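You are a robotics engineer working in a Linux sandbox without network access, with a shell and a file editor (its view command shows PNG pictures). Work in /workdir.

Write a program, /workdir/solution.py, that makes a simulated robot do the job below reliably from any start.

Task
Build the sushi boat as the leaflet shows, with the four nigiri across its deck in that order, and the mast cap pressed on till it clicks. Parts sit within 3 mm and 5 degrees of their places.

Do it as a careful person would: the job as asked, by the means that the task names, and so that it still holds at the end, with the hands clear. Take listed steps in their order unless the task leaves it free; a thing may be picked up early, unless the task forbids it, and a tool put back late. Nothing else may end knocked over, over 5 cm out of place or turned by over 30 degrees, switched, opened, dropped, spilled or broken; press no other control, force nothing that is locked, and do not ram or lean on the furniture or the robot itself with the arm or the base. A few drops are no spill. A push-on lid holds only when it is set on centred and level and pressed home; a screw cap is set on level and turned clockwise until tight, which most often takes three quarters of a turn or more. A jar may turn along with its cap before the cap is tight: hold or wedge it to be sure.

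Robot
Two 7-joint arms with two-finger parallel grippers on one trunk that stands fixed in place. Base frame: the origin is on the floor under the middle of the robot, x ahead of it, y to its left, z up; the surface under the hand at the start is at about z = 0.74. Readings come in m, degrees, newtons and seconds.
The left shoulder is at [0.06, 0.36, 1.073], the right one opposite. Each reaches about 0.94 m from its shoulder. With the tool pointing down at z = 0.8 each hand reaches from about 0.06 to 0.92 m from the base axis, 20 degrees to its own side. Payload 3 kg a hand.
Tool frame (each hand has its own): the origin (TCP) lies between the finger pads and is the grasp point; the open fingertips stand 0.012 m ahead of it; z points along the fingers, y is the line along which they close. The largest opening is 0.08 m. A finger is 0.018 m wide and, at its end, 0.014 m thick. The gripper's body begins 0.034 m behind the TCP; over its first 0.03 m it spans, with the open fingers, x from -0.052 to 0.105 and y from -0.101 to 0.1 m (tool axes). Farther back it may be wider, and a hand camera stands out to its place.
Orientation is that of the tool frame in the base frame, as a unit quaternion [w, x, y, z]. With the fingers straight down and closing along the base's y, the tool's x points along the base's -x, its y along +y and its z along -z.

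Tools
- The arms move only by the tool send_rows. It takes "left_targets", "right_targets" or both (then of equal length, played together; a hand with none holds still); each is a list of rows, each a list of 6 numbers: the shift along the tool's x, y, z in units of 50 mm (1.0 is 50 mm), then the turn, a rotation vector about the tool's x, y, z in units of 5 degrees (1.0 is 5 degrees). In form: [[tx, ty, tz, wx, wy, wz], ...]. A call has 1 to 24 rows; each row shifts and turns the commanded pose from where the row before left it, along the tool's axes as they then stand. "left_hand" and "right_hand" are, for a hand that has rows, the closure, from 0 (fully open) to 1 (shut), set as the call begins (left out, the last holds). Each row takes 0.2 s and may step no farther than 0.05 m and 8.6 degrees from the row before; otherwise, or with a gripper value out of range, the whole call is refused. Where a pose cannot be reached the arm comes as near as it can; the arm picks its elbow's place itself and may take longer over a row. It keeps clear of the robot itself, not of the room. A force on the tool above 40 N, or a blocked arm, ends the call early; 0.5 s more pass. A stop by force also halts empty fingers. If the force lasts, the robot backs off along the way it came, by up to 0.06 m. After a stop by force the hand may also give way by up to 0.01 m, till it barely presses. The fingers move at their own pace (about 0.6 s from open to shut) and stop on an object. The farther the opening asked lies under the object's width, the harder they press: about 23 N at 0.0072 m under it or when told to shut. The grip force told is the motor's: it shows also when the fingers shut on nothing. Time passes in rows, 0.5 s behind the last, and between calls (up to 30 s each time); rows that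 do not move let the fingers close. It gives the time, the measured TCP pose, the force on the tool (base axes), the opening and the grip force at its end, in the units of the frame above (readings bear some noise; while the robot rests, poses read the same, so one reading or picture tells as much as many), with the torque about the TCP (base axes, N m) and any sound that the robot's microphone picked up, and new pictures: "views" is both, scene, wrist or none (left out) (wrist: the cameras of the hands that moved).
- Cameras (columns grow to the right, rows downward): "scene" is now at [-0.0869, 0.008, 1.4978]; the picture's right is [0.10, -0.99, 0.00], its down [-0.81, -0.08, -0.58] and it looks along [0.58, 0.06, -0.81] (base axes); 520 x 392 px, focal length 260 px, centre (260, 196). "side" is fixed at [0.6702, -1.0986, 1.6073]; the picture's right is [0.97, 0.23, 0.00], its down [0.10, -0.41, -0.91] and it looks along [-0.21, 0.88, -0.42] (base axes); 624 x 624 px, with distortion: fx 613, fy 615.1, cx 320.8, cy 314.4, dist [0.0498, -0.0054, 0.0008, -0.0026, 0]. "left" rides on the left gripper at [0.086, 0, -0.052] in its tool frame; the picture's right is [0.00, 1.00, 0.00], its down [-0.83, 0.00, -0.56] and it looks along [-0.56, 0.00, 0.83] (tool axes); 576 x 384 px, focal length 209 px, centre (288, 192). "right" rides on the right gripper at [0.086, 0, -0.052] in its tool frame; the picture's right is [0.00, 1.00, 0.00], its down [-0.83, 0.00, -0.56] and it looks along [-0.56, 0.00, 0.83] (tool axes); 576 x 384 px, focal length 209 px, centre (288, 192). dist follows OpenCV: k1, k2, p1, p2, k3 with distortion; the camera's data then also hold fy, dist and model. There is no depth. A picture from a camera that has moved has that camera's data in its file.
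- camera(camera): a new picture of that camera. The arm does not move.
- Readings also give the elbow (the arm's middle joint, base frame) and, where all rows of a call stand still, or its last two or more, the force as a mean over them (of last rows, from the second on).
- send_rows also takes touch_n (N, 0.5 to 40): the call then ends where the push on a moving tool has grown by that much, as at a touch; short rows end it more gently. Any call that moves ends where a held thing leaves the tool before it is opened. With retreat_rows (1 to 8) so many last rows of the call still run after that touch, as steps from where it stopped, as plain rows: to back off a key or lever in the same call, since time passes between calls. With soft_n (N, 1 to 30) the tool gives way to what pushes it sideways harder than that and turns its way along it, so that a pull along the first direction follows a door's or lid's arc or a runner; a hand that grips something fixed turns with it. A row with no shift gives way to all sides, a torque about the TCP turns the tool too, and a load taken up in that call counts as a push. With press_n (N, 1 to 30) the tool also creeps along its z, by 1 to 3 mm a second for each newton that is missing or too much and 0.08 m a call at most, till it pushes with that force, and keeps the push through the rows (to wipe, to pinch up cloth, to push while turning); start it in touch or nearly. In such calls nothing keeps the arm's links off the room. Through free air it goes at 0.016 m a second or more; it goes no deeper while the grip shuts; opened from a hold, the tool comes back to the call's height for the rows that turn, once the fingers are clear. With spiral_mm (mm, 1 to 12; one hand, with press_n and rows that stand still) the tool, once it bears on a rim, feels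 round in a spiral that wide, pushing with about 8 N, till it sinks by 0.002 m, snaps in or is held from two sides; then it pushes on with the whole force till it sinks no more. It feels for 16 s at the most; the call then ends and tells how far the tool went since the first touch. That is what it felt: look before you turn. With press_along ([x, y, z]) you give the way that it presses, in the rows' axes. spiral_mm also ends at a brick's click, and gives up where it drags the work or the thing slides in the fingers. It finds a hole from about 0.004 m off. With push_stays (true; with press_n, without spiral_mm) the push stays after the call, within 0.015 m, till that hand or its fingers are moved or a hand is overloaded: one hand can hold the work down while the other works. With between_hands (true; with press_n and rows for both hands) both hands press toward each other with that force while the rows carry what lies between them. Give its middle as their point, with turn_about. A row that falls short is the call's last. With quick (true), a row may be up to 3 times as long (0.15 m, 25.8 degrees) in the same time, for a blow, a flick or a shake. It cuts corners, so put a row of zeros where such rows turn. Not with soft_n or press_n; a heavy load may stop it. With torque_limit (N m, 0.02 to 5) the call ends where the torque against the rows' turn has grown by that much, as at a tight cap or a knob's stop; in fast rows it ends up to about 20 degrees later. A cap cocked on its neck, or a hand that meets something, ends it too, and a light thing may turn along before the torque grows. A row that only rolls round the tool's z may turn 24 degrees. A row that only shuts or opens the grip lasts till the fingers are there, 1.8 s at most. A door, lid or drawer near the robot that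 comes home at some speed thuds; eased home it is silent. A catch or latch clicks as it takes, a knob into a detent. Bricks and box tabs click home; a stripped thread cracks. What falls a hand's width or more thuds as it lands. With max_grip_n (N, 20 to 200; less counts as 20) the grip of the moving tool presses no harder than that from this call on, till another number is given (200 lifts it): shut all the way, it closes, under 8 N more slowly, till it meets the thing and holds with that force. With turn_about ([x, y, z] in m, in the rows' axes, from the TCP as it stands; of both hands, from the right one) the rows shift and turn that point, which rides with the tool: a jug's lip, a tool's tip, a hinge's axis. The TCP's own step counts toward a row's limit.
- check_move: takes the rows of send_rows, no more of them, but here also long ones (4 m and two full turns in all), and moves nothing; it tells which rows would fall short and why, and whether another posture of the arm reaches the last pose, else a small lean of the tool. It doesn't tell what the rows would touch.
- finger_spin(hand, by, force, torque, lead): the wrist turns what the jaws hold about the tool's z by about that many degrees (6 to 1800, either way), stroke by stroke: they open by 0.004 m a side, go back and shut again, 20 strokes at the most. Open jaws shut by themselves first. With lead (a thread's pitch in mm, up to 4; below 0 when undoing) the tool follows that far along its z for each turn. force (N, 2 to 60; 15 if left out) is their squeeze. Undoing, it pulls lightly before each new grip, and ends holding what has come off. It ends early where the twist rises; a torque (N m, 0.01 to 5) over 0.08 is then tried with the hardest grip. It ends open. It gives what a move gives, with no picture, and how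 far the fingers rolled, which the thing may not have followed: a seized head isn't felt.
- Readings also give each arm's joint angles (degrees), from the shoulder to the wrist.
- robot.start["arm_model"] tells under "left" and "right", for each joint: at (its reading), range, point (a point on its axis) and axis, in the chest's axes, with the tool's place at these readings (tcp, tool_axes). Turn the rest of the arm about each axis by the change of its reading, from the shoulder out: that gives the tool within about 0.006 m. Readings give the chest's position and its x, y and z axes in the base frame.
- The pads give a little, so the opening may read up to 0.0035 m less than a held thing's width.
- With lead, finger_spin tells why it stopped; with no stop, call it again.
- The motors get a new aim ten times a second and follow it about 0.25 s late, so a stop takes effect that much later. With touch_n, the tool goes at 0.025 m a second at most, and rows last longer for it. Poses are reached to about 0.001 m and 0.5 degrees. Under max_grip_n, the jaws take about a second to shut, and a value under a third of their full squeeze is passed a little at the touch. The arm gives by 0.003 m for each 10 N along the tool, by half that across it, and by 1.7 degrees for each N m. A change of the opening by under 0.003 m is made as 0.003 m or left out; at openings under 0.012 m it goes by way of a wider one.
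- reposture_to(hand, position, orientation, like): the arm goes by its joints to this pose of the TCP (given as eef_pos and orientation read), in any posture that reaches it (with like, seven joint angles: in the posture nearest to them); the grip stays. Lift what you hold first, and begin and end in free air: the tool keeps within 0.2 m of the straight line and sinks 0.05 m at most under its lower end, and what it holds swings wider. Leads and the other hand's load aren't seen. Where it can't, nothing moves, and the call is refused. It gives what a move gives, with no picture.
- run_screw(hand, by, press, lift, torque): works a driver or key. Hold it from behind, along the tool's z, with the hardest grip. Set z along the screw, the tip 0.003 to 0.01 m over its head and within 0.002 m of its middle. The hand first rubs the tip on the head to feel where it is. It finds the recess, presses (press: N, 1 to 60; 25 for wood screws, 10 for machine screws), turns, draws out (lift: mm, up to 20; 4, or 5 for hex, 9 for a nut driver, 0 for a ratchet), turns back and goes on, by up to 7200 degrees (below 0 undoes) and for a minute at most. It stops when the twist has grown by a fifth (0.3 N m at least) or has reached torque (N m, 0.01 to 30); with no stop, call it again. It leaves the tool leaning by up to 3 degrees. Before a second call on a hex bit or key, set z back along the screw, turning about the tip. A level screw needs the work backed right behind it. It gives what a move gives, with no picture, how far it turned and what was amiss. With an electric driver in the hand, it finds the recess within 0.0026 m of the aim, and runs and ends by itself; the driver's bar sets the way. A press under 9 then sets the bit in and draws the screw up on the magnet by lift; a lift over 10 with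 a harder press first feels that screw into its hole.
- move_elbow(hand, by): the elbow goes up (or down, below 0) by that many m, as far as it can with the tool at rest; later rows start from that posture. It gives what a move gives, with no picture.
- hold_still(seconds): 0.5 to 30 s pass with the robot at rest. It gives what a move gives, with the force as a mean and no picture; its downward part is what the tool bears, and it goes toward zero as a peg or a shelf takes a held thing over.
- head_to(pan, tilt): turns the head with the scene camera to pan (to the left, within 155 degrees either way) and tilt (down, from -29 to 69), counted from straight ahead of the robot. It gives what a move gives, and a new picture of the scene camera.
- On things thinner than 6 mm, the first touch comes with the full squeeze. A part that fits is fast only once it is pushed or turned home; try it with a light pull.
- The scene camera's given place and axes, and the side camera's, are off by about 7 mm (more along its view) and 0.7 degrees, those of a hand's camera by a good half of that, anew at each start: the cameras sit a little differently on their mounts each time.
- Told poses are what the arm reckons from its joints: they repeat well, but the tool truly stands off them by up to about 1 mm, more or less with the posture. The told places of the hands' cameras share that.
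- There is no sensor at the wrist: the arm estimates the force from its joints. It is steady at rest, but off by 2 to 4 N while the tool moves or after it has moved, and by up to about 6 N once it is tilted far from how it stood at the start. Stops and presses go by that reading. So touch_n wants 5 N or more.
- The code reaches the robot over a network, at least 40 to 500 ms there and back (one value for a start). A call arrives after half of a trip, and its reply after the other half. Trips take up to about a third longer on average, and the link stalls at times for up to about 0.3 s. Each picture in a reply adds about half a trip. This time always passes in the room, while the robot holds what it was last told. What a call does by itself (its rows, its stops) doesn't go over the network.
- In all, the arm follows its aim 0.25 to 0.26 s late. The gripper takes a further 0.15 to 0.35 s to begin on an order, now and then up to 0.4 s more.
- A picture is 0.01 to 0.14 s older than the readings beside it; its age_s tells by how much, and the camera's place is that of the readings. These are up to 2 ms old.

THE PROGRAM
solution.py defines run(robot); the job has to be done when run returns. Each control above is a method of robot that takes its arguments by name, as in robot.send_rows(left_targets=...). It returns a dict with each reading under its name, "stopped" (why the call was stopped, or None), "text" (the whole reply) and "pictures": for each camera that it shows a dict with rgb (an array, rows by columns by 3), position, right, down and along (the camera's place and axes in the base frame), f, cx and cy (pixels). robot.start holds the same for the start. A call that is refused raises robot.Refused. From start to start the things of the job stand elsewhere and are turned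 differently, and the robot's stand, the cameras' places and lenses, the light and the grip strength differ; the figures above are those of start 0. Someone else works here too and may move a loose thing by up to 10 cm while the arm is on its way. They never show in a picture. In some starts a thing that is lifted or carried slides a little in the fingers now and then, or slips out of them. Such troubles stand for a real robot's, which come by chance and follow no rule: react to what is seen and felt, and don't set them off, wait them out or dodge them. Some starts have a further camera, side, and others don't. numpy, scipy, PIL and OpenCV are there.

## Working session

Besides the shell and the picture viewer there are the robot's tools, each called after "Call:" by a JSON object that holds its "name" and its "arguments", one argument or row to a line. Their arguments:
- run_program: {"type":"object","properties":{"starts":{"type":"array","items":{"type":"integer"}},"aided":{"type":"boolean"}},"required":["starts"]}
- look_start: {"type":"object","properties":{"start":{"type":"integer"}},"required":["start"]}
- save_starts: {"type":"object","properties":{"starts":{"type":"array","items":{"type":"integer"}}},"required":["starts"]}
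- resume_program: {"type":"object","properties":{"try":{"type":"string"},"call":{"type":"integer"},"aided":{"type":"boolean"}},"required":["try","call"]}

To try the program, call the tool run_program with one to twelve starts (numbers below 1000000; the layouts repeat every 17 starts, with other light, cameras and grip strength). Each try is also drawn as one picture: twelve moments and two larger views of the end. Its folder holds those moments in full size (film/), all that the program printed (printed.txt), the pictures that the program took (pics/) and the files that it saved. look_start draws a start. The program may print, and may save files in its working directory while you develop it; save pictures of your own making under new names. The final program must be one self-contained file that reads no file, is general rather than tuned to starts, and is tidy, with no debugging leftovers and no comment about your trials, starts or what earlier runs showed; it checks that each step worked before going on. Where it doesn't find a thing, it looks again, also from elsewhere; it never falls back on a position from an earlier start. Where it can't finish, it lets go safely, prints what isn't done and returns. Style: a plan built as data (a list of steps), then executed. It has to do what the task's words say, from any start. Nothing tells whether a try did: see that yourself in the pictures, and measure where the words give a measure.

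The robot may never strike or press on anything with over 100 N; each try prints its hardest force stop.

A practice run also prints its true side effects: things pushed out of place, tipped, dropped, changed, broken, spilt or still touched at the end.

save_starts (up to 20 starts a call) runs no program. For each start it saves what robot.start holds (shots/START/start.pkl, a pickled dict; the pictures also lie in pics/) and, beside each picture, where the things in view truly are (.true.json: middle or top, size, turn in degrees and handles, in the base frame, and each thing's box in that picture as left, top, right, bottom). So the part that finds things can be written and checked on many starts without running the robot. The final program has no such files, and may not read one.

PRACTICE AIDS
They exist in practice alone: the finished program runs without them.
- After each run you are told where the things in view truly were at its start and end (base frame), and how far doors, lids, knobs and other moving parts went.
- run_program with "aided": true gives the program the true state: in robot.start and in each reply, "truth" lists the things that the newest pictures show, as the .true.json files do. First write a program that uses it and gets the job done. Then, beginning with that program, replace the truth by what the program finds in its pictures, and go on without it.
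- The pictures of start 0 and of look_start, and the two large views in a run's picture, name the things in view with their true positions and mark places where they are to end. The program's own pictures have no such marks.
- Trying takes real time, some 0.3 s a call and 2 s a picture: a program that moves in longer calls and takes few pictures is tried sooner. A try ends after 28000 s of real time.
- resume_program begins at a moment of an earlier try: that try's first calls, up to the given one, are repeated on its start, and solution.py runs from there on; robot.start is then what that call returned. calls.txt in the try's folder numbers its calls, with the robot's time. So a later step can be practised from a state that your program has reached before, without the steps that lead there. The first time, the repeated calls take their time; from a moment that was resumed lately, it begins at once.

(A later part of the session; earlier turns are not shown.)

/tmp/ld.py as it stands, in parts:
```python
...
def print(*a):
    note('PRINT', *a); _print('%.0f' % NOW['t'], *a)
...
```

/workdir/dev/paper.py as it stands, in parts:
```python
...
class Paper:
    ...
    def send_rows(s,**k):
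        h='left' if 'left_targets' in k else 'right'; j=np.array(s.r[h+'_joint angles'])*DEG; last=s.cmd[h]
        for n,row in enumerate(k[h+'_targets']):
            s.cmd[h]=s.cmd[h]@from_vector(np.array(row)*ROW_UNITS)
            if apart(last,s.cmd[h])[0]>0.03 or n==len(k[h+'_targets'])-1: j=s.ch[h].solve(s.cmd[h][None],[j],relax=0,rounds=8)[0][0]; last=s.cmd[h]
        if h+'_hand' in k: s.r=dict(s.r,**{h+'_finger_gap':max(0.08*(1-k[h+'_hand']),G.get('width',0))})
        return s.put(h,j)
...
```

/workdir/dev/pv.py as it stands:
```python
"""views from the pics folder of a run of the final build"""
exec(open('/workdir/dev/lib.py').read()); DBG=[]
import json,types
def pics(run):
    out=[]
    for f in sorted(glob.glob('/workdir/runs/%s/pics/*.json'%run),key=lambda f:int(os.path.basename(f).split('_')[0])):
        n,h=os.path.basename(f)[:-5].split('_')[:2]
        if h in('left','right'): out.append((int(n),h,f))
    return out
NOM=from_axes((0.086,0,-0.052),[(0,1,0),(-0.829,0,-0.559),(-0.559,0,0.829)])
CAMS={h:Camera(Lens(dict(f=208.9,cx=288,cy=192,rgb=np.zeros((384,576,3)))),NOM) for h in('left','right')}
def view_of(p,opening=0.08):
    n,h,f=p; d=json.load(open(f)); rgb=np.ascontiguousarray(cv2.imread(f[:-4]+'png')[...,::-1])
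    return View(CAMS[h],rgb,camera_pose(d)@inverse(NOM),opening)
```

```bash
cd /workdir; cat src/n_job.py
```

```text
# ---------------------------------------------------------------- doing the job

SURVEY = [(0.48, 0.33, 0), (0.53, 0.42, -90), (0.62, 0.33, 180), (0.56, 0.02, 180), (0.55, 0.02, 0), (0.53, 0.25, 90)]
ANY_LEVEL = (0, 12, HULL_TOP)
FIRST_FOUND = ('slate', 'deck', *RAILINGS, 'roof', 'cabin')
FEELERS = ((0, 0), (0, 0), (1.5, 0), (-1.5, 0), (0, 1.3), (0, -1.3), (3.2, 0), (-3.2, 0))  # mm along, across the pads


@dataclass
class Step:
    action: Callable
    part: str = 'parts'
    seat: tuple = (0, 0, 0)  # mm, in the frame of the base
    depth: float = 0         # mm that the part slides in or on
    push: float = 6          # N
    on: str = 'hull'         # what bears the part

    def __str__(self):
        return f'{self.action.__name__} {self.part}'.replace('_', ' ')


class Builder:
    def __init__(self, robot):
        self.robot, self.scene = robot, Scene()
        self.arms = [Arm(robot, side) for side in ('left', 'right')]

    def base(self, step):
        """The mast and the sail have some play, so each is the base for what goes on it; else the hull is."""
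        return self.scene[step.on if self.scene[step.on].hangs else 'hull']

    def goal(self, step):
        return self.base(step).pose @ shift(*np.multiply(step.seat, MM))

    def arm_near(self, point):
        return self.arms[int(point[1] < 0)]

    # ---- moving and looking

    def travel(self, arm, goal):
        others = [other.body() for other in self.arms if other is not arm and not other.at_home]
        arm.travel(goal, np.vstack([self.scene.obstacles(), *others]))

    def withdraw(self, arm):
        if not arm.at_home:
            self.travel(arm, arm.home)

    def go(self, arm, goal):
        for other in self.arms:
            if other is not arm:
                self.withdraw(other)
        self.travel(arm, goal)

    def look_near(self, arm, tool, height):
        """Pictures from both sides, and then from this height (m) above a pose of the tool."""
        aside, above = tool[:3, 1], raised(tool, height)
        back, views = unit(np.cross(aside, UP)), []
        level = max(0, -tool[:3, 2] @ back) ** 2
        for side in (1, -1):
            offsets = ((50 + 35 * level) * back + 35 * side * aside + (20 - 45 * level) * UP,
                       90 * level * back + 45 * side * aside + 30 * UP)
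            poses = (shift(*offset * MM) @ above for offset in offsets)
            pose = next((pose for pose in poses if arm.can_reach(pose, self.scene.obstacles())), None)
            if pose is not None:
                self.go(arm, pose)
                views.append(arm.take_picture())
        self.go(arm, above)
        return views + [arm.take_picture()]

    def look_over(self, arm, stations, distance):
        """Pictures from high up; a station is a point to look at and a bearing to look along."""
        views = []
        for point, bearing in stations:
            pose = arm.camera.viewpoint(np.array(point), distance, bearing, 70)
            if arm.can_reach(pose, self.scene.obstacles()):
                self.go(arm, pose)
                views.append(arm.take_picture())
        return views

    def look_round(self, arm, point, distance):
        first = RANDOM.uniform(-135, -45)
        return self.look_over(arm, [(point, first + 90 * k) for k in range(4)], distance)

    def look_everywhere(self, arms, distance=0.36):
        return [view for arm in arms for view in self.look_over(
            arm, [((x, arm.outward * y, TABLE), arm.outward * bearing) for x, y, bearing in SURVEY], distance)]

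    def spot(self, thing, views, lifts=(0, 12), near=UP, radius=np.inf):
        """Looks for a thing in these pictures, and tells whether it is there."""
        model, others = self.scene.as_built(thing)
        lifts = lifts if thing.rests or len(lifts) == 1 else [0]
        pose = find(model, views, others, lifts, near, radius) if views else None
        if pose is not None:
            self.scene.relocate(thing, pose)
        return pose is not None

    def locate(self, thing, views, near=UP, radius=np.inf):
        """Like spot, for a thing that has been seen before and may since have come to lie anywhere."""
        perched = thing.stands or thing.shape.lowest(thing.pose) > LEVELS[-1] + 0.02
        if perched and self.refit(thing, UPRIGHT, views) and self.shows(thing, views):
            return True
        return self.spot(thing, views, ANY_LEVEL, near, radius)

    def search(self, thing, arm, near):
        """Finds a thing that isn't where it was thought to be: round that place, then everywhere, till it is clear."""
        thing.allow_falls()
        before, doubtful, views = thing.pose, [], []
        for distance, radius in ((0.36, 0.2), (0.24, 0.2), (None, np.inf)):
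            views = (self.look_round(arm, (*near[:2], TABLE), distance) if distance
                     else views + self.look_everywhere([arm] if arm.load else self.arms))
            if self.locate(thing, views, near, radius):
                support = edge_support(thing, views, self.scene.known())
                if support > 1.6 * thing.sharpness:
                    return
                doubtful.append((thing.pose, support))
                self.scene.relocate(thing, before)
        if not doubtful:
            raise Setback(f'cannot find the {thing.name}')
        self.scene.relocate(thing, max(doubtful, key=merit_of)[0])

    def survey(self, step):
        """Finds everything, and from the same pictures how the cameras sit on the hands."""
        scene, views = self.scene, [arm.take_picture() for arm in self.arms]

        def must_spot(name, lifts=(0, 12)):
            for distance in (0.42, 0.33, None):
                if self.spot(scene[name], views, lifts):
                    return
                if distance:
                    views.extend(self.look_everywhere(self.arms, distance))
            raise Setback(f'cannot find the {name}')

        def calibrate(names, reaches):
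            for name in names:
                scene[name].pose = levelled(scene[name])
            cameras = [arm.camera for arm in self.arms]
            adjust({scene[name]: FLAT for name in names}, views, scene.known(), reaches, cameras)

        views += self.look_everywhere(self.arms)
        must_spot('hull')
        calibrate(['hull'], (14, 12, 12, 10, 10, 8, 8, 6, 6, 4, 4, 3, 3, 2))
        scene['hull'].sharpness = Thing.sharpness
        for name in ('leaflet', *FIRST_FOUND):
            must_spot(name)
        calibrate(['hull', *FIRST_FOUND], (8, 8, 6, 6, 5, 5, 4, 4, 3, 3, 2, 2, 1.5, 1.5))
        for name in NIGIRI:
            must_spot(name)
        must_spot('sail', [SAIL_ON_STAND[2, 3] / MM])
        stands = [scene['stand'].at(pose @ inverse(SAIL_ON_STAND)) for pose in scene['sail'].pose @ scene['sail'].spins]
        scene['stand'].pose = max(stands, key=lambda stand: fit(stand, LEVEL, views, scene.known())).pose
        scene['mast'].pose, scene['sail'].pose = scene['stand'].pose @ [MAST_IN_STAND, SAIL_ON_STAND]
        must_spot('cap')
        scene.mark_ground()

    def refit(self, thing, slack, views):
        """Corrects the pose of a thing if these pictures show it near there, and tells whether they do."""
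        trial = thing.at(thing.pose)
        shown = track(trial, slack, views, self.scene.known()) > thing.sharpness
        if shown:
            self.scene.relocate(thing, trial.pose)
        return shown

    def refit_base(self, arm, step, views):
        """Corrects the pose of the hull, where it is in view, and of the part that the step builds on."""
        scene, hull, base = self.scene, self.scene['hull'], self.base(step)
        scene.relocate(hull, levelled(hull))
        in_view = sum(len(view.edges_of(hull, scene.known())) for view in views) > 60
        shown = not in_view or self.refit(hull, LEVEL, views)
        if not shown or (base is not hull and not self.refit(base, IN_SOCKET, views)):
            self.search(hull, arm, hull.middle)
            raise Setback(f'the {base.name} was not where it had been')

    def follow_load(self, arm, view):
        """Follows what the arm holds if it has slid in the fingers, and tells whether it still sits well there."""
        if not arm.feels() or arm.opening < 0.8 * arm.gripped:
            return False
        downs = -np.array([arm.pose[2, :3], arm.taken.tool[2, :3]])
        pose = pose_in_hand(arm.load, view, self.scene.known(), downs[:1 if downs[0] @ downs[1] > 0.97 else 2])
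        if pose is not None:
            arm.load.pose = pose
        return pose is not None

    def refit_load(self, arm, view):
        if not self.follow_load(arm, view):
            raise Setback(f'the {arm.load.name} has slipped')

    # ---- taking and leaving

    def shows(self, thing, views, edges_alone=0.5):
        return shows(thing, views, self.scene.known(thing), edges_alone)

    def gone(self, thing, view):
        """Whether the picture shows the place of a thing without it."""
        in_view, unhidden = (len(view.edges_of(thing, others)) for others in ([], self.scene.known()))
        return unhidden > in_view / 2 and not self.shows(thing, [view])

    def approach(self, thing, hold):
        """Goes above a thing and looks again. Gives the hold as it is now, or None if that one won't do any more."""
        arm, before = hold.arm, thing.middle
        roomy = arm.clearance(raised(hold.tool, 0.05), self.scene.obstacles(), FULLY_OPEN) > 0.005
        arm.set_fingers(FULLY_OPEN if roomy else hold.opening)
        views = self.look_near(arm, hold.tool, 0.05)
        if not self.locate(thing, views, before, 0.14) or self.gone(thing, views[-1]):
            self.search(thing, arm, before)
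            return None
        again = holds(thing, thing.pose, [hold.grip], [arm], self.scene.obstacles(thing), ROOMS_TO_KEEP)
        return next((new for new in again if np.less(apart(new.tool, hold.tool), (0.02, 20)).all()), None)

    def close_on(self, thing, hold):
        """Brings the open fingers the last of the way to a hold, and shuts them."""
        arm, width = hold.arm, hold.grip.width
        if not arm.move(hold.tool, 0.004, touch=6) and apart(arm.pose, hold.tool)[0] > 2 * MM:
            raise Setback(f'a finger met something at the {thing.name}')
        if thing.soft:
            arm.squeeze_gently(width, hold.opening)
        else:
            arm.set_fingers(0)
        if not (arm.feels() and 0.5 * width < arm.opening < width + 5 * MM):
            arm.set_fingers(hold.opening)
            raise Setback(f'missed the {thing.name}')
        arm.load, arm.taken, arm.gripped, thing.held = thing, hold, arm.opening, True
        thing.pose = shift(*(inverse(arm.pose) @ hold.tool)[:3, 3] * [1, 0, 1]) @ inverse(hold.grip.pose)

    def grasp(self, thing, hold, depth):
        """Takes hold of a thing and lifts it clear of the depth (mm) that it is sunk in or on something."""
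        arm = hold.arm
        arm.set_fingers(hold.opening)
        top = apply(thing.pose, thing.shape.corners)[:, 2].max()
        arm.settle(raised(hold.tool, np.clip(top + 0.017 - hold.tool[2, 3], 0.02, 0.04)))
        if self.gone(thing, arm.take_picture()):
            raise Setback(f'the {thing.name} is no longer there')
        self.close_on(thing, hold)
        adjust({thing: JUST_GRIPPED}, [arm.take_picture()], self.scene.known())
        arm.move(raised(arm.aim, (depth + 25) * MM), 0.005)
        self.refit_load(arm, arm.take_picture())

    def pull_out(self, thing):
        """Draws a thing out into the open with the shut fingers on its top."""
        tip, pull = way_out(self.scene, thing, self.arms)
        arm, pressing = tip.arm, raised(tip.tool, -(1.5 if thing.soft else 4) * MM)
        arm.set_fingers(0)
        self.go(arm, raised(tip.tool, 0.025))
        arm.move(pressing, 0.003)
        arm.move(pull @ pressing, 0.004)
        thing.pose = pull @ thing.pose
        arm.move(raised(arm.aim, 0.04), 0.01)
        self.search(thing, arm, thing.middle)

    def hand_over(self, giver):
        """Holds the load out, and has the other hand take it."""
        thing, hold, views = giver.load, giver.leave.onward, []
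        taker = hold.arm
        self.go(giver, giver.leave.pose @ inverse(thing.pose))
        self.refit_load(giver, giver.take_picture())
        offered = replace(thing, pose=giver.pose @ thing.pose @ hold.pose, held=False)
        taker.set_fingers(hold.opening)
        self.travel(taker, offered.pose @ hold.grip.pose @ STAND_OFF)
        try:
            for distance in (0.06, 0.03):
                taker.move(offered.pose @ hold.grip.pose @ shift(z=-distance))
                views.append(taker.take_picture())
            track(offered, FREE, views, self.scene.known(thing))
            self.close_on(thing, replace(hold, pose=offered.pose))
            giver.load = None
            taker.taken = taker.leave = replace(hold, pose=giver.taken.pose)
        finally:
            empty = hold if giver.load else giver.taken
            empty.arm.set_fingers(empty.opening)
            empty.arm.move(empty.arm.aim @ STAND_OFF, 0.01)
            self.withdraw(empty.arm)
        fit(thing, BETWEEN_PADS, [taker.take_picture()], self.scene.known())
        found = [] if thing.hangs else self.parking_holds(taker)
        taker.leave = replace(min(found, key=cost_of, default=taker.leave), parking=bool(found))

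    def lower(self, arm, pose, depth=0, push=6):
        """Sets the load down at a pose, the last mm of depth in or on its seat, or else lifts it off again."""
        thing = arm.load
        home = pose @ inverse(thing.pose)
        arm.settle(raised(home, (depth + 4) * MM))
        if thing.soft:
            with suppress(Setback):  # so light a grip may lose its load as that lands
                arm.move(home, 0.002, touch=push)
            return True
        for force in (push, 2 * push)[:1 if thing.name == 'cap' else 2]:
            arm.move(raised(home, -(4 + 0.6 * force) * MM), 0.002, touch=force)
            if not depth:
                return True
            self.refit_load(arm, arm.take_picture())
            proud = (arm.pose @ thing.pose - pose)[2, 3] / MM
            if (-4 if thing.hangs or thing.round else -10) < proud < 2:  # a slim thing can sink beside its seat
                return True
            if not 0 < proud < depth - 2:
                break
        arm.move(raised(arm.aim, (depth + 10 - proud) * MM), 0.005, rest=0)
        return False

    def release(self, arm, opening):
        """Opens the fingers where they are, and rises till they are clear."""
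        thing, arm.load = arm.load, None
        thing.pose, thing.held = arm.pose @ thing.pose, False
        thing.misses.clear()
        arm.set_fingers(opening)
        arm.move(raised(arm.aim, 0.045), 0.01)

    def held_holds(self, arm, pose):
        """The ways to bring what the arm holds, as it now sits in the fingers, to a pose."""
        grip = Grip(inverse(arm.load.pose), arm.opening + 1.5 * MM)
        return holds(arm.load, pose, [grip], [arm], self.scene.obstacles(), ROOMS_TO_LEAVE)

    def parking_holds(self, arm):
        """The ways to set what the arm holds down on an open part of the table."""
        thing, scene = arm.load, self.scene
        found = self.held_holds(arm, arm.leave.pose) if arm.leave.parking else []
        for rest, spot in itertools.product(thing.rests or thing.falls[:1], scene.free_spots(thing, arm.aim[:3, 3])):
            found = found or [replace(hold, cost=hold.cost + extra) for pose in scene.parking_poses(thing, rest, spot)
                              for leaning, extra in tipped(thing, pose) for hold in self.held_holds(arm, leaning)]
        return found

    def park(self, arm):
        """Sets what the arm holds down in the open, or else where it came from."""
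        thing, hold = arm.load, min(self.parking_holds(arm), key=cost_of, default=arm.taken)
        depth = STAND_DEPTH * thing.at(hold.pose).stands
        self.go(arm, raised(hold.pose, (depth + 25) * MM) @ inverse(thing.pose))
        self.refit_load(arm, arm.take_picture())
        if not self.lower(arm, hold.pose, depth):
            raise Setback(f'cannot put the {thing.name} back')
        self.release(arm, hold.opening + 6 * MM)
        thing.pose = hold.pose if depth else levelled(thing)

    def line_up(self, arm, step, spin):
        """Brings the held part, turned by spin, just over its seat, and corrects both poses on the way down."""
        thing = arm.load

        def hovering(height):
            return raised(self.goal(step) @ spin, (step.depth + height) * MM) @ inverse(thing.pose)

        views = self.look_near(arm, hovering(0), 0.025)
        for height in (14, 7, None):
            self.refit_load(arm, views[-1])
            if thing.hangs or thing.round:
                fit(thing, HANGING if thing.hangs else ROLLING, views, self.scene.known())
            self.refit_base(arm, step, views)
            if height:
                arm.settle(hovering(height))
                views.append(arm.take_picture())

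    def insert(self, arm, step):
        """Pushes the held part home. Where it meets the rim of its seat, it is tried again a little to the side."""
        thing = arm.load
        for x, y in FEELERS:
            found = self.held_holds(arm, self.goal(step))
            if not found:
                break
            spin = inverse(self.goal(step)) @ found[0].pose
            self.line_up(arm, step, spin)
            across = arm.aim[:3, 1]
            aside = shift(*(x * np.cross(across, UP) + y * across) * MM)
            if self.lower(arm, aside @ self.goal(step) @ spin, step.depth, step.push):
                return self.release(arm, found[0].opening)
        if not found or thing.name != 'mast':  # the mast cannot stand by itself, so it stays in the hand
            self.park(arm)
        raise Setback(f'the {thing.name} did not go home')

    def in_place(self, step, arm, views):
        """Whether the pictures show the part on its seat; if they don't, it counts as loose again."""
        scene, thing = self.scene, self.scene[step.part]
        self.refit_base(arm, step, views)
        before, goal = thing.pose, self.goal(step)
        thing.pose = goal
        shown = self.refit(thing, UPRIGHT if thing.soft else SEATED, views) and self.shows(thing, views, 0.62)
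        error = (thing.middle - apply(goal, thing.shape.middle)) / MM
        angle = min(apart(thing.pose @ spin, goal)[1] for spin in thing.spins)
        near = np.linalg.norm(error[:2]) < (1.9 if thing.soft else 2.3) and -5 < error[2] < 3
        good = shown and near and (angle < 4 or thing.round)
        scene.built = [part for part in scene.built if part is not thing] + [thing] * bool(good)
        thing.pose = goal if good else before
        return good

    def shed(self, arm):
        """Finds a load that has left the fingers. One that is still in them is first set back by touch alone."""
        thing, origin = arm.load, arm.taken
        if arm.feels():
            if np.linalg.norm((arm.aim - origin.tool)[:2, 3]) > 5 * MM:
                with suppress(Setback):
                    self.go(arm, raised(origin.tool, 0.06))
            arm.move(raised(arm.aim, (origin.tool - arm.aim)[2, 3]), 0.002, touch=6)
        place = apply(arm.pose, thing.middle)
        arm.load, thing.held = None, False
        thing.pose = min(origin.pose, arm.leave.pose, key=lambda pose: np.linalg.norm(pose[:3, 3] - place))
        arm.set_fingers(origin.opening)
        arm.move(raised(arm.aim, 0.03), 0.01, touch=10)
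        self.search(thing, arm, place)

    def recover(self):
        """Backs off after a setback, and gives up a load that has slipped or that will go nowhere."""
        for arm in self.arms:
            if arm.load and (arm.stalls > 6 or not self.follow_load(arm, arm.take_picture())):
                self.shed(arm)
            elif arm.aim[2, 3] < 1.0:
                arm.move(raised(arm.aim, 0.03), 0.01, touch=10)

    def persist(self, attempt, tries=14):
        """Repeats an attempt till it succeeds."""
        trouble = None
        for _ in range(tries):
            try:
                if trouble:
                    self.recover()
                trouble = None
                if attempt():
                    return
            except Setback as setback:
                trouble = setback
                print('Setback:', setback)
        raise Setback(trouble or 'too many tries')

    def pick_up(self, step, take, leave):
        """Takes hold of a part, unless a close look shows that it needs another grip or is in its place already."""
        thing, arm = self.scene[step.part], take.arm
        thing.misses[arm, take.grip] += 1
        hold = self.approach(thing, take)
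        seated = np.linalg.norm((thing.pose - self.goal(step))[:3, 3]) < 0.012
        if not (seated and self.in_place(step, arm, self.look_near(arm, arm.aim, 0))) and hold:
            arm.leave, arm.stalls = leave, 0
            self.grasp(thing, hold, step.depth if seated else STAND_DEPTH * thing.stands)
            thing.misses[arm, take.grip] -= 1

    def ways(self, step, direct):
        """The holds to take and leave a part by. Where there are none, it is looked at anew, and then drawn out."""
        thing = self.scene[step.part]
        _, take, leave = choose(self.scene, thing, self.goal(step), self.arms, direct)
        if not take:
            self.search(thing, self.arm_near(thing.middle), thing.middle)
            _, take, leave = choose(self.scene, thing, self.goal(step), self.arms, direct)
        if not take:
            self.pull_out(thing)
            _, take, leave = choose(self.scene, thing, self.goal(step), self.arms, direct)
        return take, leave

    def carry(self, step, direct=True):
        """Takes a part to its seat, or to an open place on the way. Tells whether it got where it was meant to."""
        thing = self.scene[step.part]
        if not thing.held:
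            take, leave = self.ways(step, direct)
            if take:
                self.pick_up(step, take, leave)
            if not thing.held:
                return thing in self.scene.built
        arm = next(arm for arm in self.arms if arm.load)
        arm.stalls += 1
        if arm.leave.parking or arm.stalls > 3:
            self.park(arm)
            return not direct
        if arm.leave.onward:
            self.hand_over(arm)
            return False
        self.insert(arm, step)
        return self.stays(step, arm, self.look_near(arm, arm.aim, 0.01))

    def shut_in(self, step):
        """The later steps whose parts would be hard to get at once this step is done."""
        scene, part = self.scene, self.scene[step.part]
        seated = apply(self.goal(step), part.shape.skin.points)
        for later in PLAN[PLAN.index(step) + 1:]:
            thing = scene.things.get(later.part)
            if later.action is step.action and not thing.hangs and cKDTree(seated).query(thing.middle)[0] < 0.2:
                afterwards = np.vstack([scene.obstacles(thing, part), seated])
                now, then = (holds(thing, thing.pose, thing.grips, self.arms, obstacles, ROOMS_TO_TAKE)
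                             for obstacles in (scene.obstacles(thing), afterwards))
                if now and (not then or then[0].cost > now[0].cost + 4):
                    yield later

    def stays(self, step, arm, views):
        """Whether a part that was built in is in its place: by these pictures, or else by more from all round."""
        thing = self.scene[step.part]
        for distance in (None, 0.21, 0.18):
            with suppress(Setback):
                if self.in_place(step, arm, self.look_round(arm, thing.middle, distance) if distance else views):
                    return True
        self.scene.built = [part for part in self.scene.built if part is not thing]
        return False

    def undone(self, steps):
        """Those of the steps whose parts have left their places. What bears a part that is in place is so, too."""
        middle = apply(self.scene['hull'].pose, (-0.04, 0, 0))
        arm, sound = self.arm_near(middle), {'cap'} if self.clicked else set()
        views = self.look_round(arm, middle, 0.24)
        for step in reversed(steps):
            if step.part in sound or self.stays(step, arm, views):
                sound |= {step.part, step.on}
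        return [step for step in steps if step.part not in sound]

    def mend(self, steps):
        """Builds in again what has come undone of these steps, and tells whether nothing had."""
        undone = self.undone(steps)
        for step in reversed(undone):
            thing = self.scene[step.part]
            self.search(thing, self.arm_near(thing.middle), thing.middle)
            if step is not undone[0] and thing.shape.lowest(thing.pose) > TABLE + 0.02:
                self.persist(lambda: self.carry(step, direct=False))
        for step in undone:
            self.build_in(step)
        return not undone

    # ---- the steps

    def build_in(self, step):
        for later in self.shut_in(step):
            self.persist(lambda: self.carry(later, direct=False))
        try:
            self.persist(lambda: self.carry(step), tries=8)
        except Setback:
            self.let_go()
            self.inspect(step)
            self.persist(lambda: self.carry(step))

    def inspect(self, step):
        """Looks over all that was built in before this step, and mends it if need be."""
        steps = [earlier for earlier in PLAN[:PLAN.index(step)] if earlier.action is Builder.build_in]
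        self.persist(lambda: self.mend(steps), tries=5)

    def press_home(self, step):
        """Presses on the cap's tip with the shut fingers, harder and harder, till it clicks."""
        cap = self.scene[step.part]
        on_tip = grips((0, 0, cap.shape.high[2] / MM + 12), 0)

        def attempt():
            found = holds(cap, self.goal(step), on_tip, self.arms, self.scene.obstacles(cap), ROOMS_TO_LEAVE)
            if not found:
                raise Setback('found no way to press the cap')
            arm = found[0].arm
            seat = inverse(self.goal(step)) @ found[0].tool
            if not self.stays(step, arm, self.look_near(arm, found[0].tool, 0.025)):
                return self.build_in(step)
            self.go(arm, raised(self.goal(step) @ seat, 0.025))
            arm.set_fingers(0)
            arm.settle(raised(self.goal(step) @ seat, 0.006))
            touched = not arm.move(raised(arm.aim, -0.014), 0.002, touch=6)
            for force in (12, 18, 24, 30):
                if touched and not self.clicked:
                    arm.press(force)
            arm.move(raised(self.goal(step) @ seat, 0.04), 0.01)
            return self.clicked

        self.persist(lambda: self.clicked or attempt(), tries=5)

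    @property
    def clicked(self):
        return any('snap' in arm.sounds for arm in self.arms)

    def let_go(self):
        """Sets down whatever is still held, and takes the hands away."""
        for arm in self.arms:
            with suppress(Setback):
                self.persist(lambda: not arm.load or self.park(arm), tries=4)
            with suppress(Setback):
                self.persist(lambda: not arm.load or self.shed(arm), tries=3)
            with suppress(Setback):
                self.persist(lambda: arm.at_home or self.withdraw(arm), tries=5)


PLAN = [
    Step(Builder.survey),
    Step(Builder.build_in, 'deck', (0, 0, -12), depth=12, push=10),
    Step(Builder.build_in, RAILINGS[0], (0, PIN_Y, 0), depth=10, push=12),
    Step(Builder.build_in, RAILINGS[1], (0, -PIN_Y, 0), depth=10, push=12),
    Step(Builder.build_in, 'cabin', (PEG, 0, 0), depth=10, push=8),
    Step(Builder.build_in, 'roof', (PEG, 0, 38), depth=8, push=8, on='cabin'),
    *(Step(Builder.build_in, name, (x, 0, 0), on='deck') for name, x in zip(NIGIRI, (-69, -23, 23, 69))),
    Step(Builder.build_in, 'mast', (SOCKET, 0, -12), depth=26, push=9),
    Step(Builder.build_in, 'sail', (0, 0, 80), depth=101, push=8, on='mast'),
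    Step(Builder.build_in, 'cap', (0, 0, 93), depth=8, on='sail'),
    Step(Builder.press_home, 'cap', (0, 0, 93), depth=8, on='sail'),
    Step(Builder.inspect),
]


def run(robot):
    builder = Builder(robot)
    for number, step in enumerate(PLAN):
        try:
            step.action(builder, step)
        except Setback as setback:
            print(f'Stopped: {setback}. Not done:', ', '.join(map(str, PLAN[number:])))
            break
    builder.let_go()
```

```bash
cd /workdir; export OMP_NUM_THREADS=1 OPENBLAS_NUM_THREADS=1; sed -n 395,560p runs/050_start192/calls.txt | cut -c1-110 | awk 'NR%1==0' | head -170; cat dev/mp.py; cat dev/q39.py
```

```text
395 680.6 s send_rows
396 682.9 s send_rows
397 684.3 s send_rows
398 685.7 s send_rows
399 686.5 s send_rows
400 687.3 s send_rows
401 688.1 s send_rows
402 688.9 s send_rows
403 690.6 s send_rows
404 692.0 s send_rows
405 693.3 s send_rows
406 694.1 s send_rows
407 695.9 s send_rows
408 697.2 s send_rows
409 698.6 s send_rows
410 700.2 s send_rows
411 701.8 s send_rows
412 703.8 s send_rows
413 705.4 s send_rows
414 706.2 s send_rows
415 707.9 s send_rows
416 708.7 s send_rows
417 710.3 s send_rows
418 711.2 s send_rows
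419 714.7 s send_rows
420 716.2 s send_rows
421 719.6 s reposture_to
422 721.7 s reposture_to
423 723.2 s send_rows
424 724.0 s send_rows
425 725.6 s send_rows
426 726.4 s send_rows
427 728.1 s send_rows
428 728.9 s send_rows
429 732.9 s send_rows
430 735.3 s send_rows
431 736.1 s send_rows
432 738.4 s send_rows
433 740.2 s send_rows
434 741.0 s send_rows
435 742.8 s send_rows
436 744.6 s send_rows
437 746.1 s send_rows
438 747.9 s send_rows
439 750.1 s send_rows
440 751.9 s send_rows
441 752.7 s send_rows
442 753.5 s send_rows
443 754.3 s send_rows
444 756.1 s send_rows
445 758.1 s send_rows
446 759.9 s send_rows
447 761.7 s send_rows
448 763.5 s send_rows
449 765.3 s send_rows
450 767.1 s send_rows
451 768.9 s send_rows
452 770.6 s send_rows
453 772.4 s send_rows
454 774.2 s send_rows
455 776.0 s send_rows
456 777.8 s send_rows
457 779.5 s send_rows
458 781.3 s send_rows
459 783.1 s send_rows
460 784.7 s send_rows
461 786.5 s send_rows
462 788.3 s send_rows
463 790.2 s send_rows
464 792.0 s send_rows
465 793.8 s send_rows
466 795.6 s send_rows
467 797.4 s send_rows
468 799.6 s send_rows
469 801.3 s send_rows
470 803.1 s send_rows
471 804.9 s send_rows
472 806.7 s send_rows
473 808.5 s send_rows
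474 810.3 s send_rows
475 812.1 s send_rows
476 813.9 s send_rows
477 814.7 s send_rows
478 815.5 s send_rows
479 816.3 s send_rows
480 817.6 s send_rows
481 819.8 s send_rows
482 823.0 s send_rows
483 824.3 s send_rows
484 827.9 s reposture_to
485 829.8 s reposture_to
486 831.0 s send_rows
487 833.8 s reposture_to
488 836.2 s reposture_to
489 837.4 s send_rows
490 838.2 s send_rows
491 839.9 s send_rows
492 840.7 s send_rows
493 842.3 s send_rows
494 843.1 s send_rows
495 846.8 s send_rows
496 849.0 s send_rows
497 850.4 s send_rows
498 851.8 s send_rows
499 852.6 s send_rows
500 854.9 s send_rows
501 856.6 s send_rows
502 858.4 s send_rows
503 860.2 s send_rows
504 862.0 s send_rows
505 863.6 s send_rows
506 865.4 s send_rows
507 867.0 s send_rows
508 868.8 s send_rows
509 870.5 s send_rows
510 872.3 s send_rows
511 874.1 s send_rows
512 875.9 s send_rows
513 877.7 s send_rows
514 879.5 s send_rows
515 881.3 s send_rows
516 883.1 s send_rows
517 884.7 s send_rows
518 886.5 s send_rows
519 888.2 s send_rows
520 890.0 s send_rows
521 891.8 s send_rows
522 893.6 s send_rows
523 895.4 s send_rows
524 897.2 s send_rows
525 899.0 s send_rows
526 900.8 s send_rows
527 902.5 s send_rows
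528 904.3 s send_rows
529 906.1 s send_rows
530 907.9 s send_rows
531 909.7 s send_rows
532 911.3 s send_rows
533 913.1 s send_rows
534 914.9 s send_rows
535 916.5 s send_rows
536 918.3 s send_rows
537 920.1 s send_rows
538 921.9 s send_rows
539 923.6 s send_rows
540 924.4 s send_rows
541 926.2 s send_rows
542 927.0 s send_rows
543 927.8 s send_rows
544 928.6 s send_rows
545 930.0 s send_rows
546 932.1 s send_rows
547 934.8 s send_rows
548 936.5 s send_rows
549 937.2 s send_rows
550 938.9 s send_rows
551 939.7 s send_rows
552 941.3 s send_rows
553 942.1 s send_rows
554 945.7 s send_rows
555 947.9 s send_rows
556 949.4 s send_rows
557 950.7 s send_rows
558 951.5 s send_rows
559 953.8 s send_rows
560 955.6 s send_rows
import sys,cv2,glob,numpy as np
run=sys.argv[1]; ims=[]
for n in sys.argv[2:]:
    f=[g for g in glob.glob('/workdir/runs/%s/pics/%03d_*.png'%(run,int(n))) if 'left' in g or 'right' in g][0]
    im=np.ascontiguousarray(cv2.resize(cv2.imread(f),None,fx=.75,fy=.75,interpolation=cv2.INTER_AREA)[::-1,::-1]); cv2.putText(im,n,(5,20),0,.6,(0,255,255),2); ims.append(im)
while len(ims)%3: ims.append(ims[0]*0)
cv2.imwrite('/workdir/v/d.png',np.vstack([np.hstack(ims[i:i+3]) for i in range(0,len(ims),3)]))
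exec(open('/workdir/dev/pv.py').read())
P=pics(sys.argv[1]); a,b=map(int,sys.argv[2:4])
for p in P:
    if a<p[0]<b:
        d=json.load(open(p[2])); tool=camera_pose(d)@inverse(NOM); print(p[0],p[1][0],*(tool[:3,3]*1000).round().astype(int),'L%.0f'%(180-tilt_of(tool)),end=' | ')
```

```bash
cd /workdir; export OMP_NUM_THREADS=1 OPENBLAS_NUM_THREADS=1; python dev/q39.py 050_start192 400 760; echo; python dev/mp.py 050_start192 471 474 476 479 540 543 545 550 611
```

```text
402 l 570 145 884 L10 | 404 l 639 153 884 L10 | 406 l 610 100 864 L10 | 412 l 411 231 840 L0 | 414 l 405 300 840 L0 | 416 l 458 268 821 L0 | 419 l 458 270 795 L0 | 431 l 458 269 769 L0 | 433 l 457 269 794 L0 | 437 l 656 9 854 L0 | 439 l 587 1 854 L0 | 441 l 616 55 834 L0 | 445 l 616 54 825 L1 | 453 l 616 54 818 L1 | 461 l 656 9 886 L0 | 463 l 587 1 886 L0 | 465 l 616 55 866 L0 | 471 l 410 254 832 L25 | 473 l 397 186 832 L25 | 476 l 355 229 812 L25 | 479 l 355 229 783 L26 | 540 r 409 255 830 L25 | 542 r 398 186 830 L25 | 544 r 354 229 810 L25 | 550 r 355 226 782 L25 | 601 r 410 253 831 L15 | 603 r 400 184 831 L15 | 605 r 355 226 811 L15 | 611 r 356 229 783 L15 | 667 l 411 255 831 L26 | 670 l 398 186 831 L26 | 672 l 356 230 811 L26 | 677 l 356 232 783 L25 | 733 r 412 257 829 L25 | 735 r 399 188 830 L25 | 737 r 356 232 809 L25 | 742 r 357 234 783 L26 | Traceback (most recent call last):
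  File "/workdir/dev/mp.py", line 4, in <module>
    f=[g for g in glob.glob('/workdir/runs/%s/pics/%03d_*.png'%(run,int(n))) if 'left' in g or 'right' in g][0]
      ~~~~~~~~~~~~~~~~~~~~~~~~~~~~~~~~~~~~~~~~~~~~~~~~~~~~~~~~~~~~~~~~~~~~~~~~~~~~~~~~~~~~~~~~~~~~~~~~~~~~~~^^^
IndexError: list index out of range
```

```bash
cd /workdir; export OMP_NUM_THREADS=1 OPENBLAS_NUM_THREADS=1; python dev/mp.py 050_start192 471 473 476 479 540 542 544 550 611
```

```text
(no output)
```

View /workdir/v/d.png

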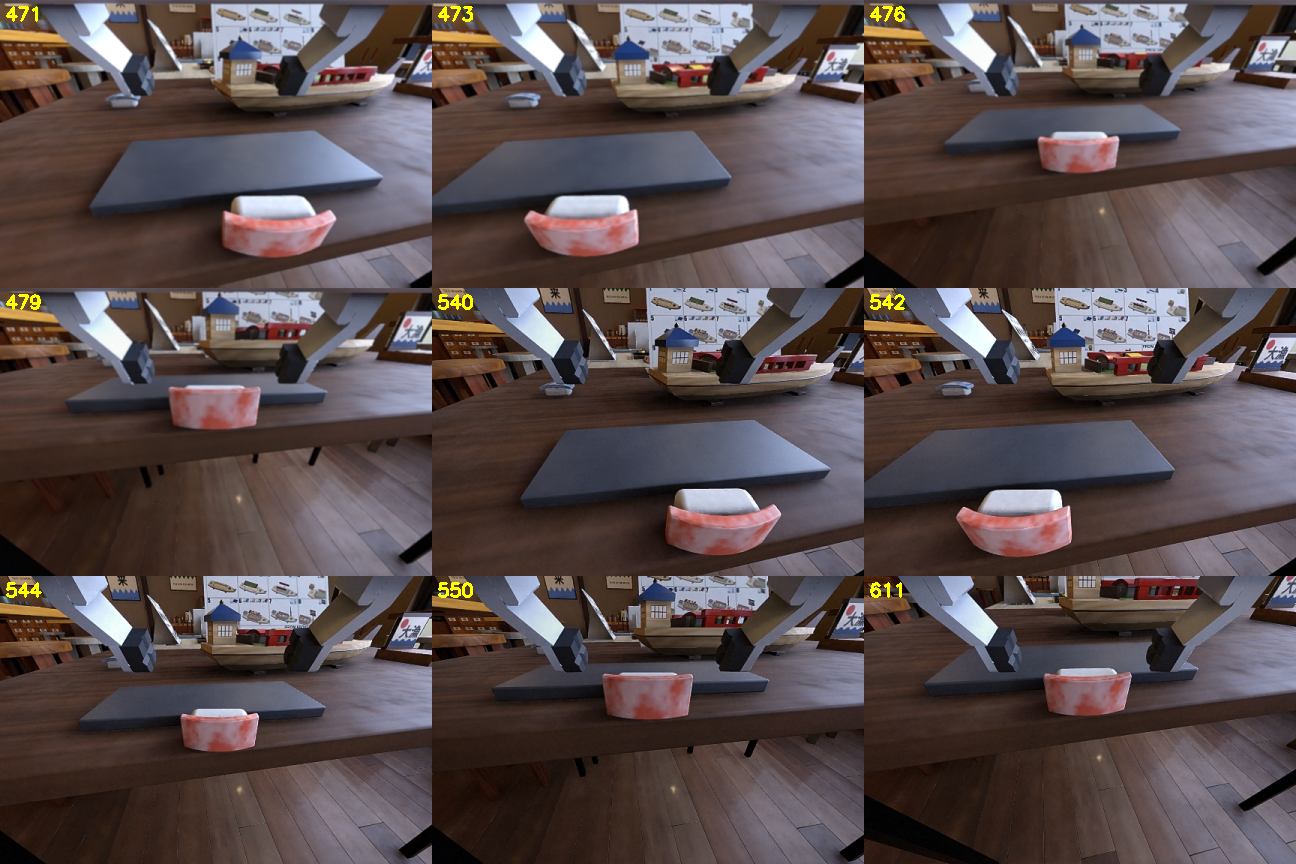

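```bash
cd /workdir; cp solution.py dev/final_candidate3.py; cat > solution.py <<'E'
import numpy as np
def run(robot):
    r=robot.start
    print(r['left_eef_pos'], r['left_finger_gap'], r['left_finger_force'])
    print(r.get('text'))
    op=r['left_finger_gap']
    def sf(o,views='none'):
        r=robot.send_rows(left_targets=[[0.0]*6]*4,left_hand=float(1-o/0.08),views=views)
        print('ask %.1f gap %.1f force %.2f'%(o*1000,r['left_finger_gap']*1000,r['left_finger_force']),r['stopped'],r['left_contact_force'],r.get('heard'))
        return r
    r=robot.send_rows(left_targets=[[0.0]*6],views='wrist')
    for d in np.arange(-0.3,5.5,0.3):
        sf(0.06-d/1000,'wrist' if d<1 or d>5 else 'none')
        sf(op)
E
cat runs/050_start192/calls.txt | sed -n 420,436p
```

```text
420 716.2 s send_rows
421 719.6 s reposture_to
422 721.7 s reposture_to
423 723.2 s send_rows
424 724.0 s send_rows
425 725.6 s send_rows
426 726.4 s send_rows
427 728.1 s send_rows
428 728.9 s send_rows
429 732.9 s send_rows
430 735.3 s send_rows
431 736.1 s send_rows
432 738.4 s send_rows
433 740.2 s send_rows
434 741.0 s send_rows
435 742.8 s send_rows
436 744.6 s send_rows
```

Call:
{"name": "resume_program", "arguments": {
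  "try": "050_start192",
  "call": 432,
  "aided": true
}}

```text
start 192: the program ran to its end; ended at 811 s after 41 calls; force stops 0; side effects: sb prawn broken; picture: runs/051_start192/film.png
truly, at the start (base frame, m): boat hull middle [0.624, -0.015, 0.782], turned -84.0 degrees; bamboo deck middle [0.442, -0.02, 0.754], turned -90.0 degrees; boat cabin middle [0.476, 0.426, 0.763], turned -113.0 degrees; cabin roof middle [0.627, 0.317, 0.756], turned 95.0 degrees; boat railing middle [0.413, -0.302, 0.752], turned -54.0 degrees; boat railing middle [0.371, -0.083, 0.752], turned 87.0 degrees; boat mast middle [0.575, -0.385, 0.834], turned -90.0 degrees; boat sail middle [0.66, -0.347, 0.809], turned -90.0 degrees; tuna nigiri middle [0.58, 0.253, 0.753], turned -91.0 degrees; omelette nigiri middle [0.457, 0.269, 0.765], turned -176.0 degrees; mackerel nigiri middle [0.667, 0.401, 0.753], turned 179.0 degrees; mast cap middle [0.505, -0.399, 0.749], turned 41.0 degrees; sushi slate middle [0.434, 0.227, 0.746], turned -93.0 degrees
truly, at the end (base frame, m): boat hull middle [0.624, -0.015, 0.782], turned -84.0 degrees; bamboo deck middle [0.618, 0.031, 0.794], turned -84.0 degrees; boat cabin middle [0.602, 0.178, 0.815], turned -84.0 degrees; cabin roof middle [0.602, 0.179, 0.846], turned 6.0 degrees; boat railing middle [0.557, 0.025, 0.804], turned 97.0 degrees; boat railing middle [0.68, 0.038, 0.804], turned 96.0 degrees; boat mast middle [0.575, -0.385, 0.834], turned -90.0 degrees; boat sail middle [0.66, -0.347, 0.809], turned -90.0 degrees; tuna nigiri middle [0.611, 0.099, 0.805], turned 96.0 degrees; omelette nigiri middle [0.615, 0.055, 0.805], turned -83.0 degrees; prawn nigiri middle [0.362, 0.227, 0.753],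 turned -99.0 degrees; mackerel nigiri middle [0.667, 0.401, 0.753], turned 179.0 degrees; mast cap middle [0.505, -0.399, 0.749], turned 41.0 degrees; sushi slate middle [0.434, 0.227, 0.746], turned -93.0 degrees
23.6, -36.4, 0.0, 151.6, -0.1, 64.8, -23.7]
right_elbow: [-0.0511, -0.3121, 1.3759]
left joints allow a turn about the tool's z of: [140.0, -240.0]
chest position: [-0.0001, 0.0, 1.073]
chest axes: [[1.0, 0.0, 0.0], [0.0, 1.0, 0.0], [0.0, 0.0, 1.0]]
ask 60.3 gap 60.0 force 0.30 None [-0.1, 0.4, 0.8] None
ask 80.0 gap 80.0 force 0.20 None [-0.1, 0.3, 0.7] None
ask 60.0 gap 60.0 force 0.10 None [-0.1, 0.2, 0.8] None
ask 80.0 gap 80.0 force 0.10 None [-0.2, 0.3, 1.0] None
ask 59.7 gap 60.0 force 0.00 None [-0.2, 0.3, 0.8] None
ask 80.0 gap 80.0 force 0.10 None [-0.1, 0.2, 0.9] None
ask 59.4 gap 59.3 force 1.00 None [-0.3, 0.7, 0.6] None
ask 80.0 gap 80.0 force 0.10 None [-0.2, 0.5, 0.7] None
ask 59.1 gap 59.3 force 1.20 None [-0.5, 0.5, 0.8] None
ask 80.0 gap 80.0 force 0.00 None [-0.2, 0.6, 0.8] None
ask 58.8 gap 58.5 force 0.00 None [-0.1, -0.1, 0.9] None
ask 80.0 gap 80.0 force 0.10 None [-0.2, 0.1, 1.1] None
ask 58.5 gap 58.0 force 0.20 None [-0.2, 0.0, 1.1] None
ask 80.0 gap 80.0 force 0.10 None [-0.3, -0.1, 1.0] None
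ask 58.2 gap 58.0 force 0.00 None [-0.2, 0.1, 1.1] None
ask 80.0 gap 80.0 force 0.10 None [-0.1, 0.0, 1.0] None
ask 57.9 gap 58.0 force 0.10 None [0.1, -0.1, 0.9] None
ask 80.0 gap 80.0 force 0.00 None [-0.1, 0.0, 1.0] None
ask 57.6 gap 58.0 force 0.10 None [-0.1, 0.1, 1.0] None
ask 80.0 gap 80.0 force 0.10 None [-0.2, -0.1, 1.1] None
ask 57.3 gap 57.0 force 0.20 None [-0.1, -0.1, 1.1] None
ask 80.0 gap 80.0 force 0.20 None [-0.2, -0.1, 1.0] None
ask 57.0 gap 57.0 force 0.00 None [-0.1, 0.0, 1.0] None
ask 80.0 gap 80.0 force 0.10 None [0.1, -0.3, 1.1] None
ask 56.7 gap 57.0 force 0.10 None [-0.2, 0.0, 1.1] None
ask 80.0 gap 80.0 force 0.00 None [-0.1, -0.1, 1.0] None
ask 56.4 gap 56.2 force 0.70 None [-0.2, 0.1, 1.3] None
ask 80.0 gap 80.0 force 0.00 None [-0.2, -0.3, 1.2] None
ask 56.1 gap 56.2 force 1.20 None [0.0, 0.0, 1.0] None
ask 80.0 gap 80.0 force 0.10 None [-0.2, -0.1, 1.2] None
ask 55.8 gap 55.7 force 0.10 None [-0.2, -0.6, 1.0] None
ask 80.0 gap 79.6 force 0.10 None [-0.1, -0.4, 0.8] None
ask 55.5 gap 55.7 force 0.00 None [0.1, -0.6, 0.9] None
ask 80.0 gap 79.6 force 0.10 None [-0.1, -0.6, 0.8] None
ask 55.2 gap 55.7 force 0.10 None [0.1, -0.6, 0.9] None
ask 80.0 gap 79.6 force 0.00 None [0.0, -0.6, 0.8] None
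ask 54.9 gap 54.5 force 0.00 None [0.0, -0.4, 0.9] None
ask 80.0 gap 79.6 force 0.00 None [0.1, -0.5, 0.9] None
ask 54.6 gap 54.5 force 0.10 None [0.0, -0.6, 0.8] None
ask 80.0 gap 79.6 force 0.10 None [0.0, -0.5, 1.0] None
```

```bash
cd /workdir; cp dev/final_candidate3.py solution.py; head -30 runs/051_start192/printed.txt; ls runs/051_start192/pics; python - <<'E'
import cv2,glob,numpy as np
fs=sorted(glob.glob('runs/051_start192/pics/*left.png'))
print(fs)
ims=[]
for f in [fs[0],fs[1],fs[3],fs[-1]]:
    im=np.ascontiguousarray(cv2.imread(f)[::-1,::-1]); cv2.putText(im,f[-12:],(5,20),0,.6,(0,255,255),2); ims.append(im)
cv2.imwrite('v/d.png',np.vstack([np.hstack(ims[:2]),np.hstack(ims[2:])]))
E
```

```text
[0.3542, 0.2283, 0.7598] 0.08 0.2
time_s: 738.4
left_eef_pos: [0.3542, 0.2283, 0.7598]
left_orientation: [0.218, 0.076, 0.973, -0.017]
left_contact_force: [-0.2, 0.2, 0.9]
left_mean force: [-0.12, 0.33, 0.55]
left_moment: [-0.16, -0.08, -0.01]
left_finger_gap: 0.08
left_finger_force: 0.2
left_joint angles: [103.1, 37.8, -51.9, 155.8, 153.0, 19.8, -100.0]
left_elbow: [0.0699, 0.1179, 1.2921]
right_eef_pos: [0.3799, -0.5, 1.0799]
right_orientation: [-0.001, -0.001, 1.0, 0.0]
right_contact_force: [0.9, 0.9, 0.8]
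right_mean force: [0.92, 0.93, 0.82]
right_moment: [0.19, 0.02, -0.08]
right_finger_gap: 0.0213
right_finger_force: 0.1
right_joint angles: [-23.6, -36.4, 0.0, 151.6, -0.1, 64.8, -23.7]
right_elbow: [-0.0511, -0.3121, 1.3759]
left joints allow a turn about the tool's z of: [140.0, -240.0]
chest position: [-0.0001, 0.0, 1.073]
chest axes: [[1.0, 0.0, 0.0], [0.0, 1.0, 0.0], [0.0, 0.0, 1.0]]
ask 60.3 gap 60.0 force 0.30 None [-0.1, 0.4, 0.8] None
ask 80.0 gap 80.0 force 0.20 None [-0.1, 0.3, 0.7] None
ask 60.0 gap 60.0 force 0.10 None [-0.1, 0.2, 0.8] None
ask 80.0 gap 80.0 force 0.10 None [-0.2, 0.3, 1.0] None
ask 59.7 gap 60.0 force 0.00 None [-0.2, 0.3, 0.8] None
ask 80.0 gap 80.0 force 0.10 None [-0.1, 0.2, 0.9] None
ask 59.4 gap 59.3 force 1.00 None [-0.3, 0.7, 0.6] None
482_left.json
482_left.png
483_left.json
483_left.png
485_left.json
485_left.png
487_left.json
487_left.png
489_left.json
489_left.png
491_left.json
491_left.png
520_left.json
520_left.png
522_left.json
522_left.png
['runs/051_start192/pics/482_left.png', 'runs/051_start192/pics/483_left.png', 'runs/051_start192/pics/485_left.png', 'runs/051_start192/pics/487_left.png', 'runs/051_start192/pics/489_left.png', 'runs/051_start192/pics/491_left.png', 'runs/051_start192/pics/520_left.png', 'runs/051_start192/pics/522_left.png']
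```

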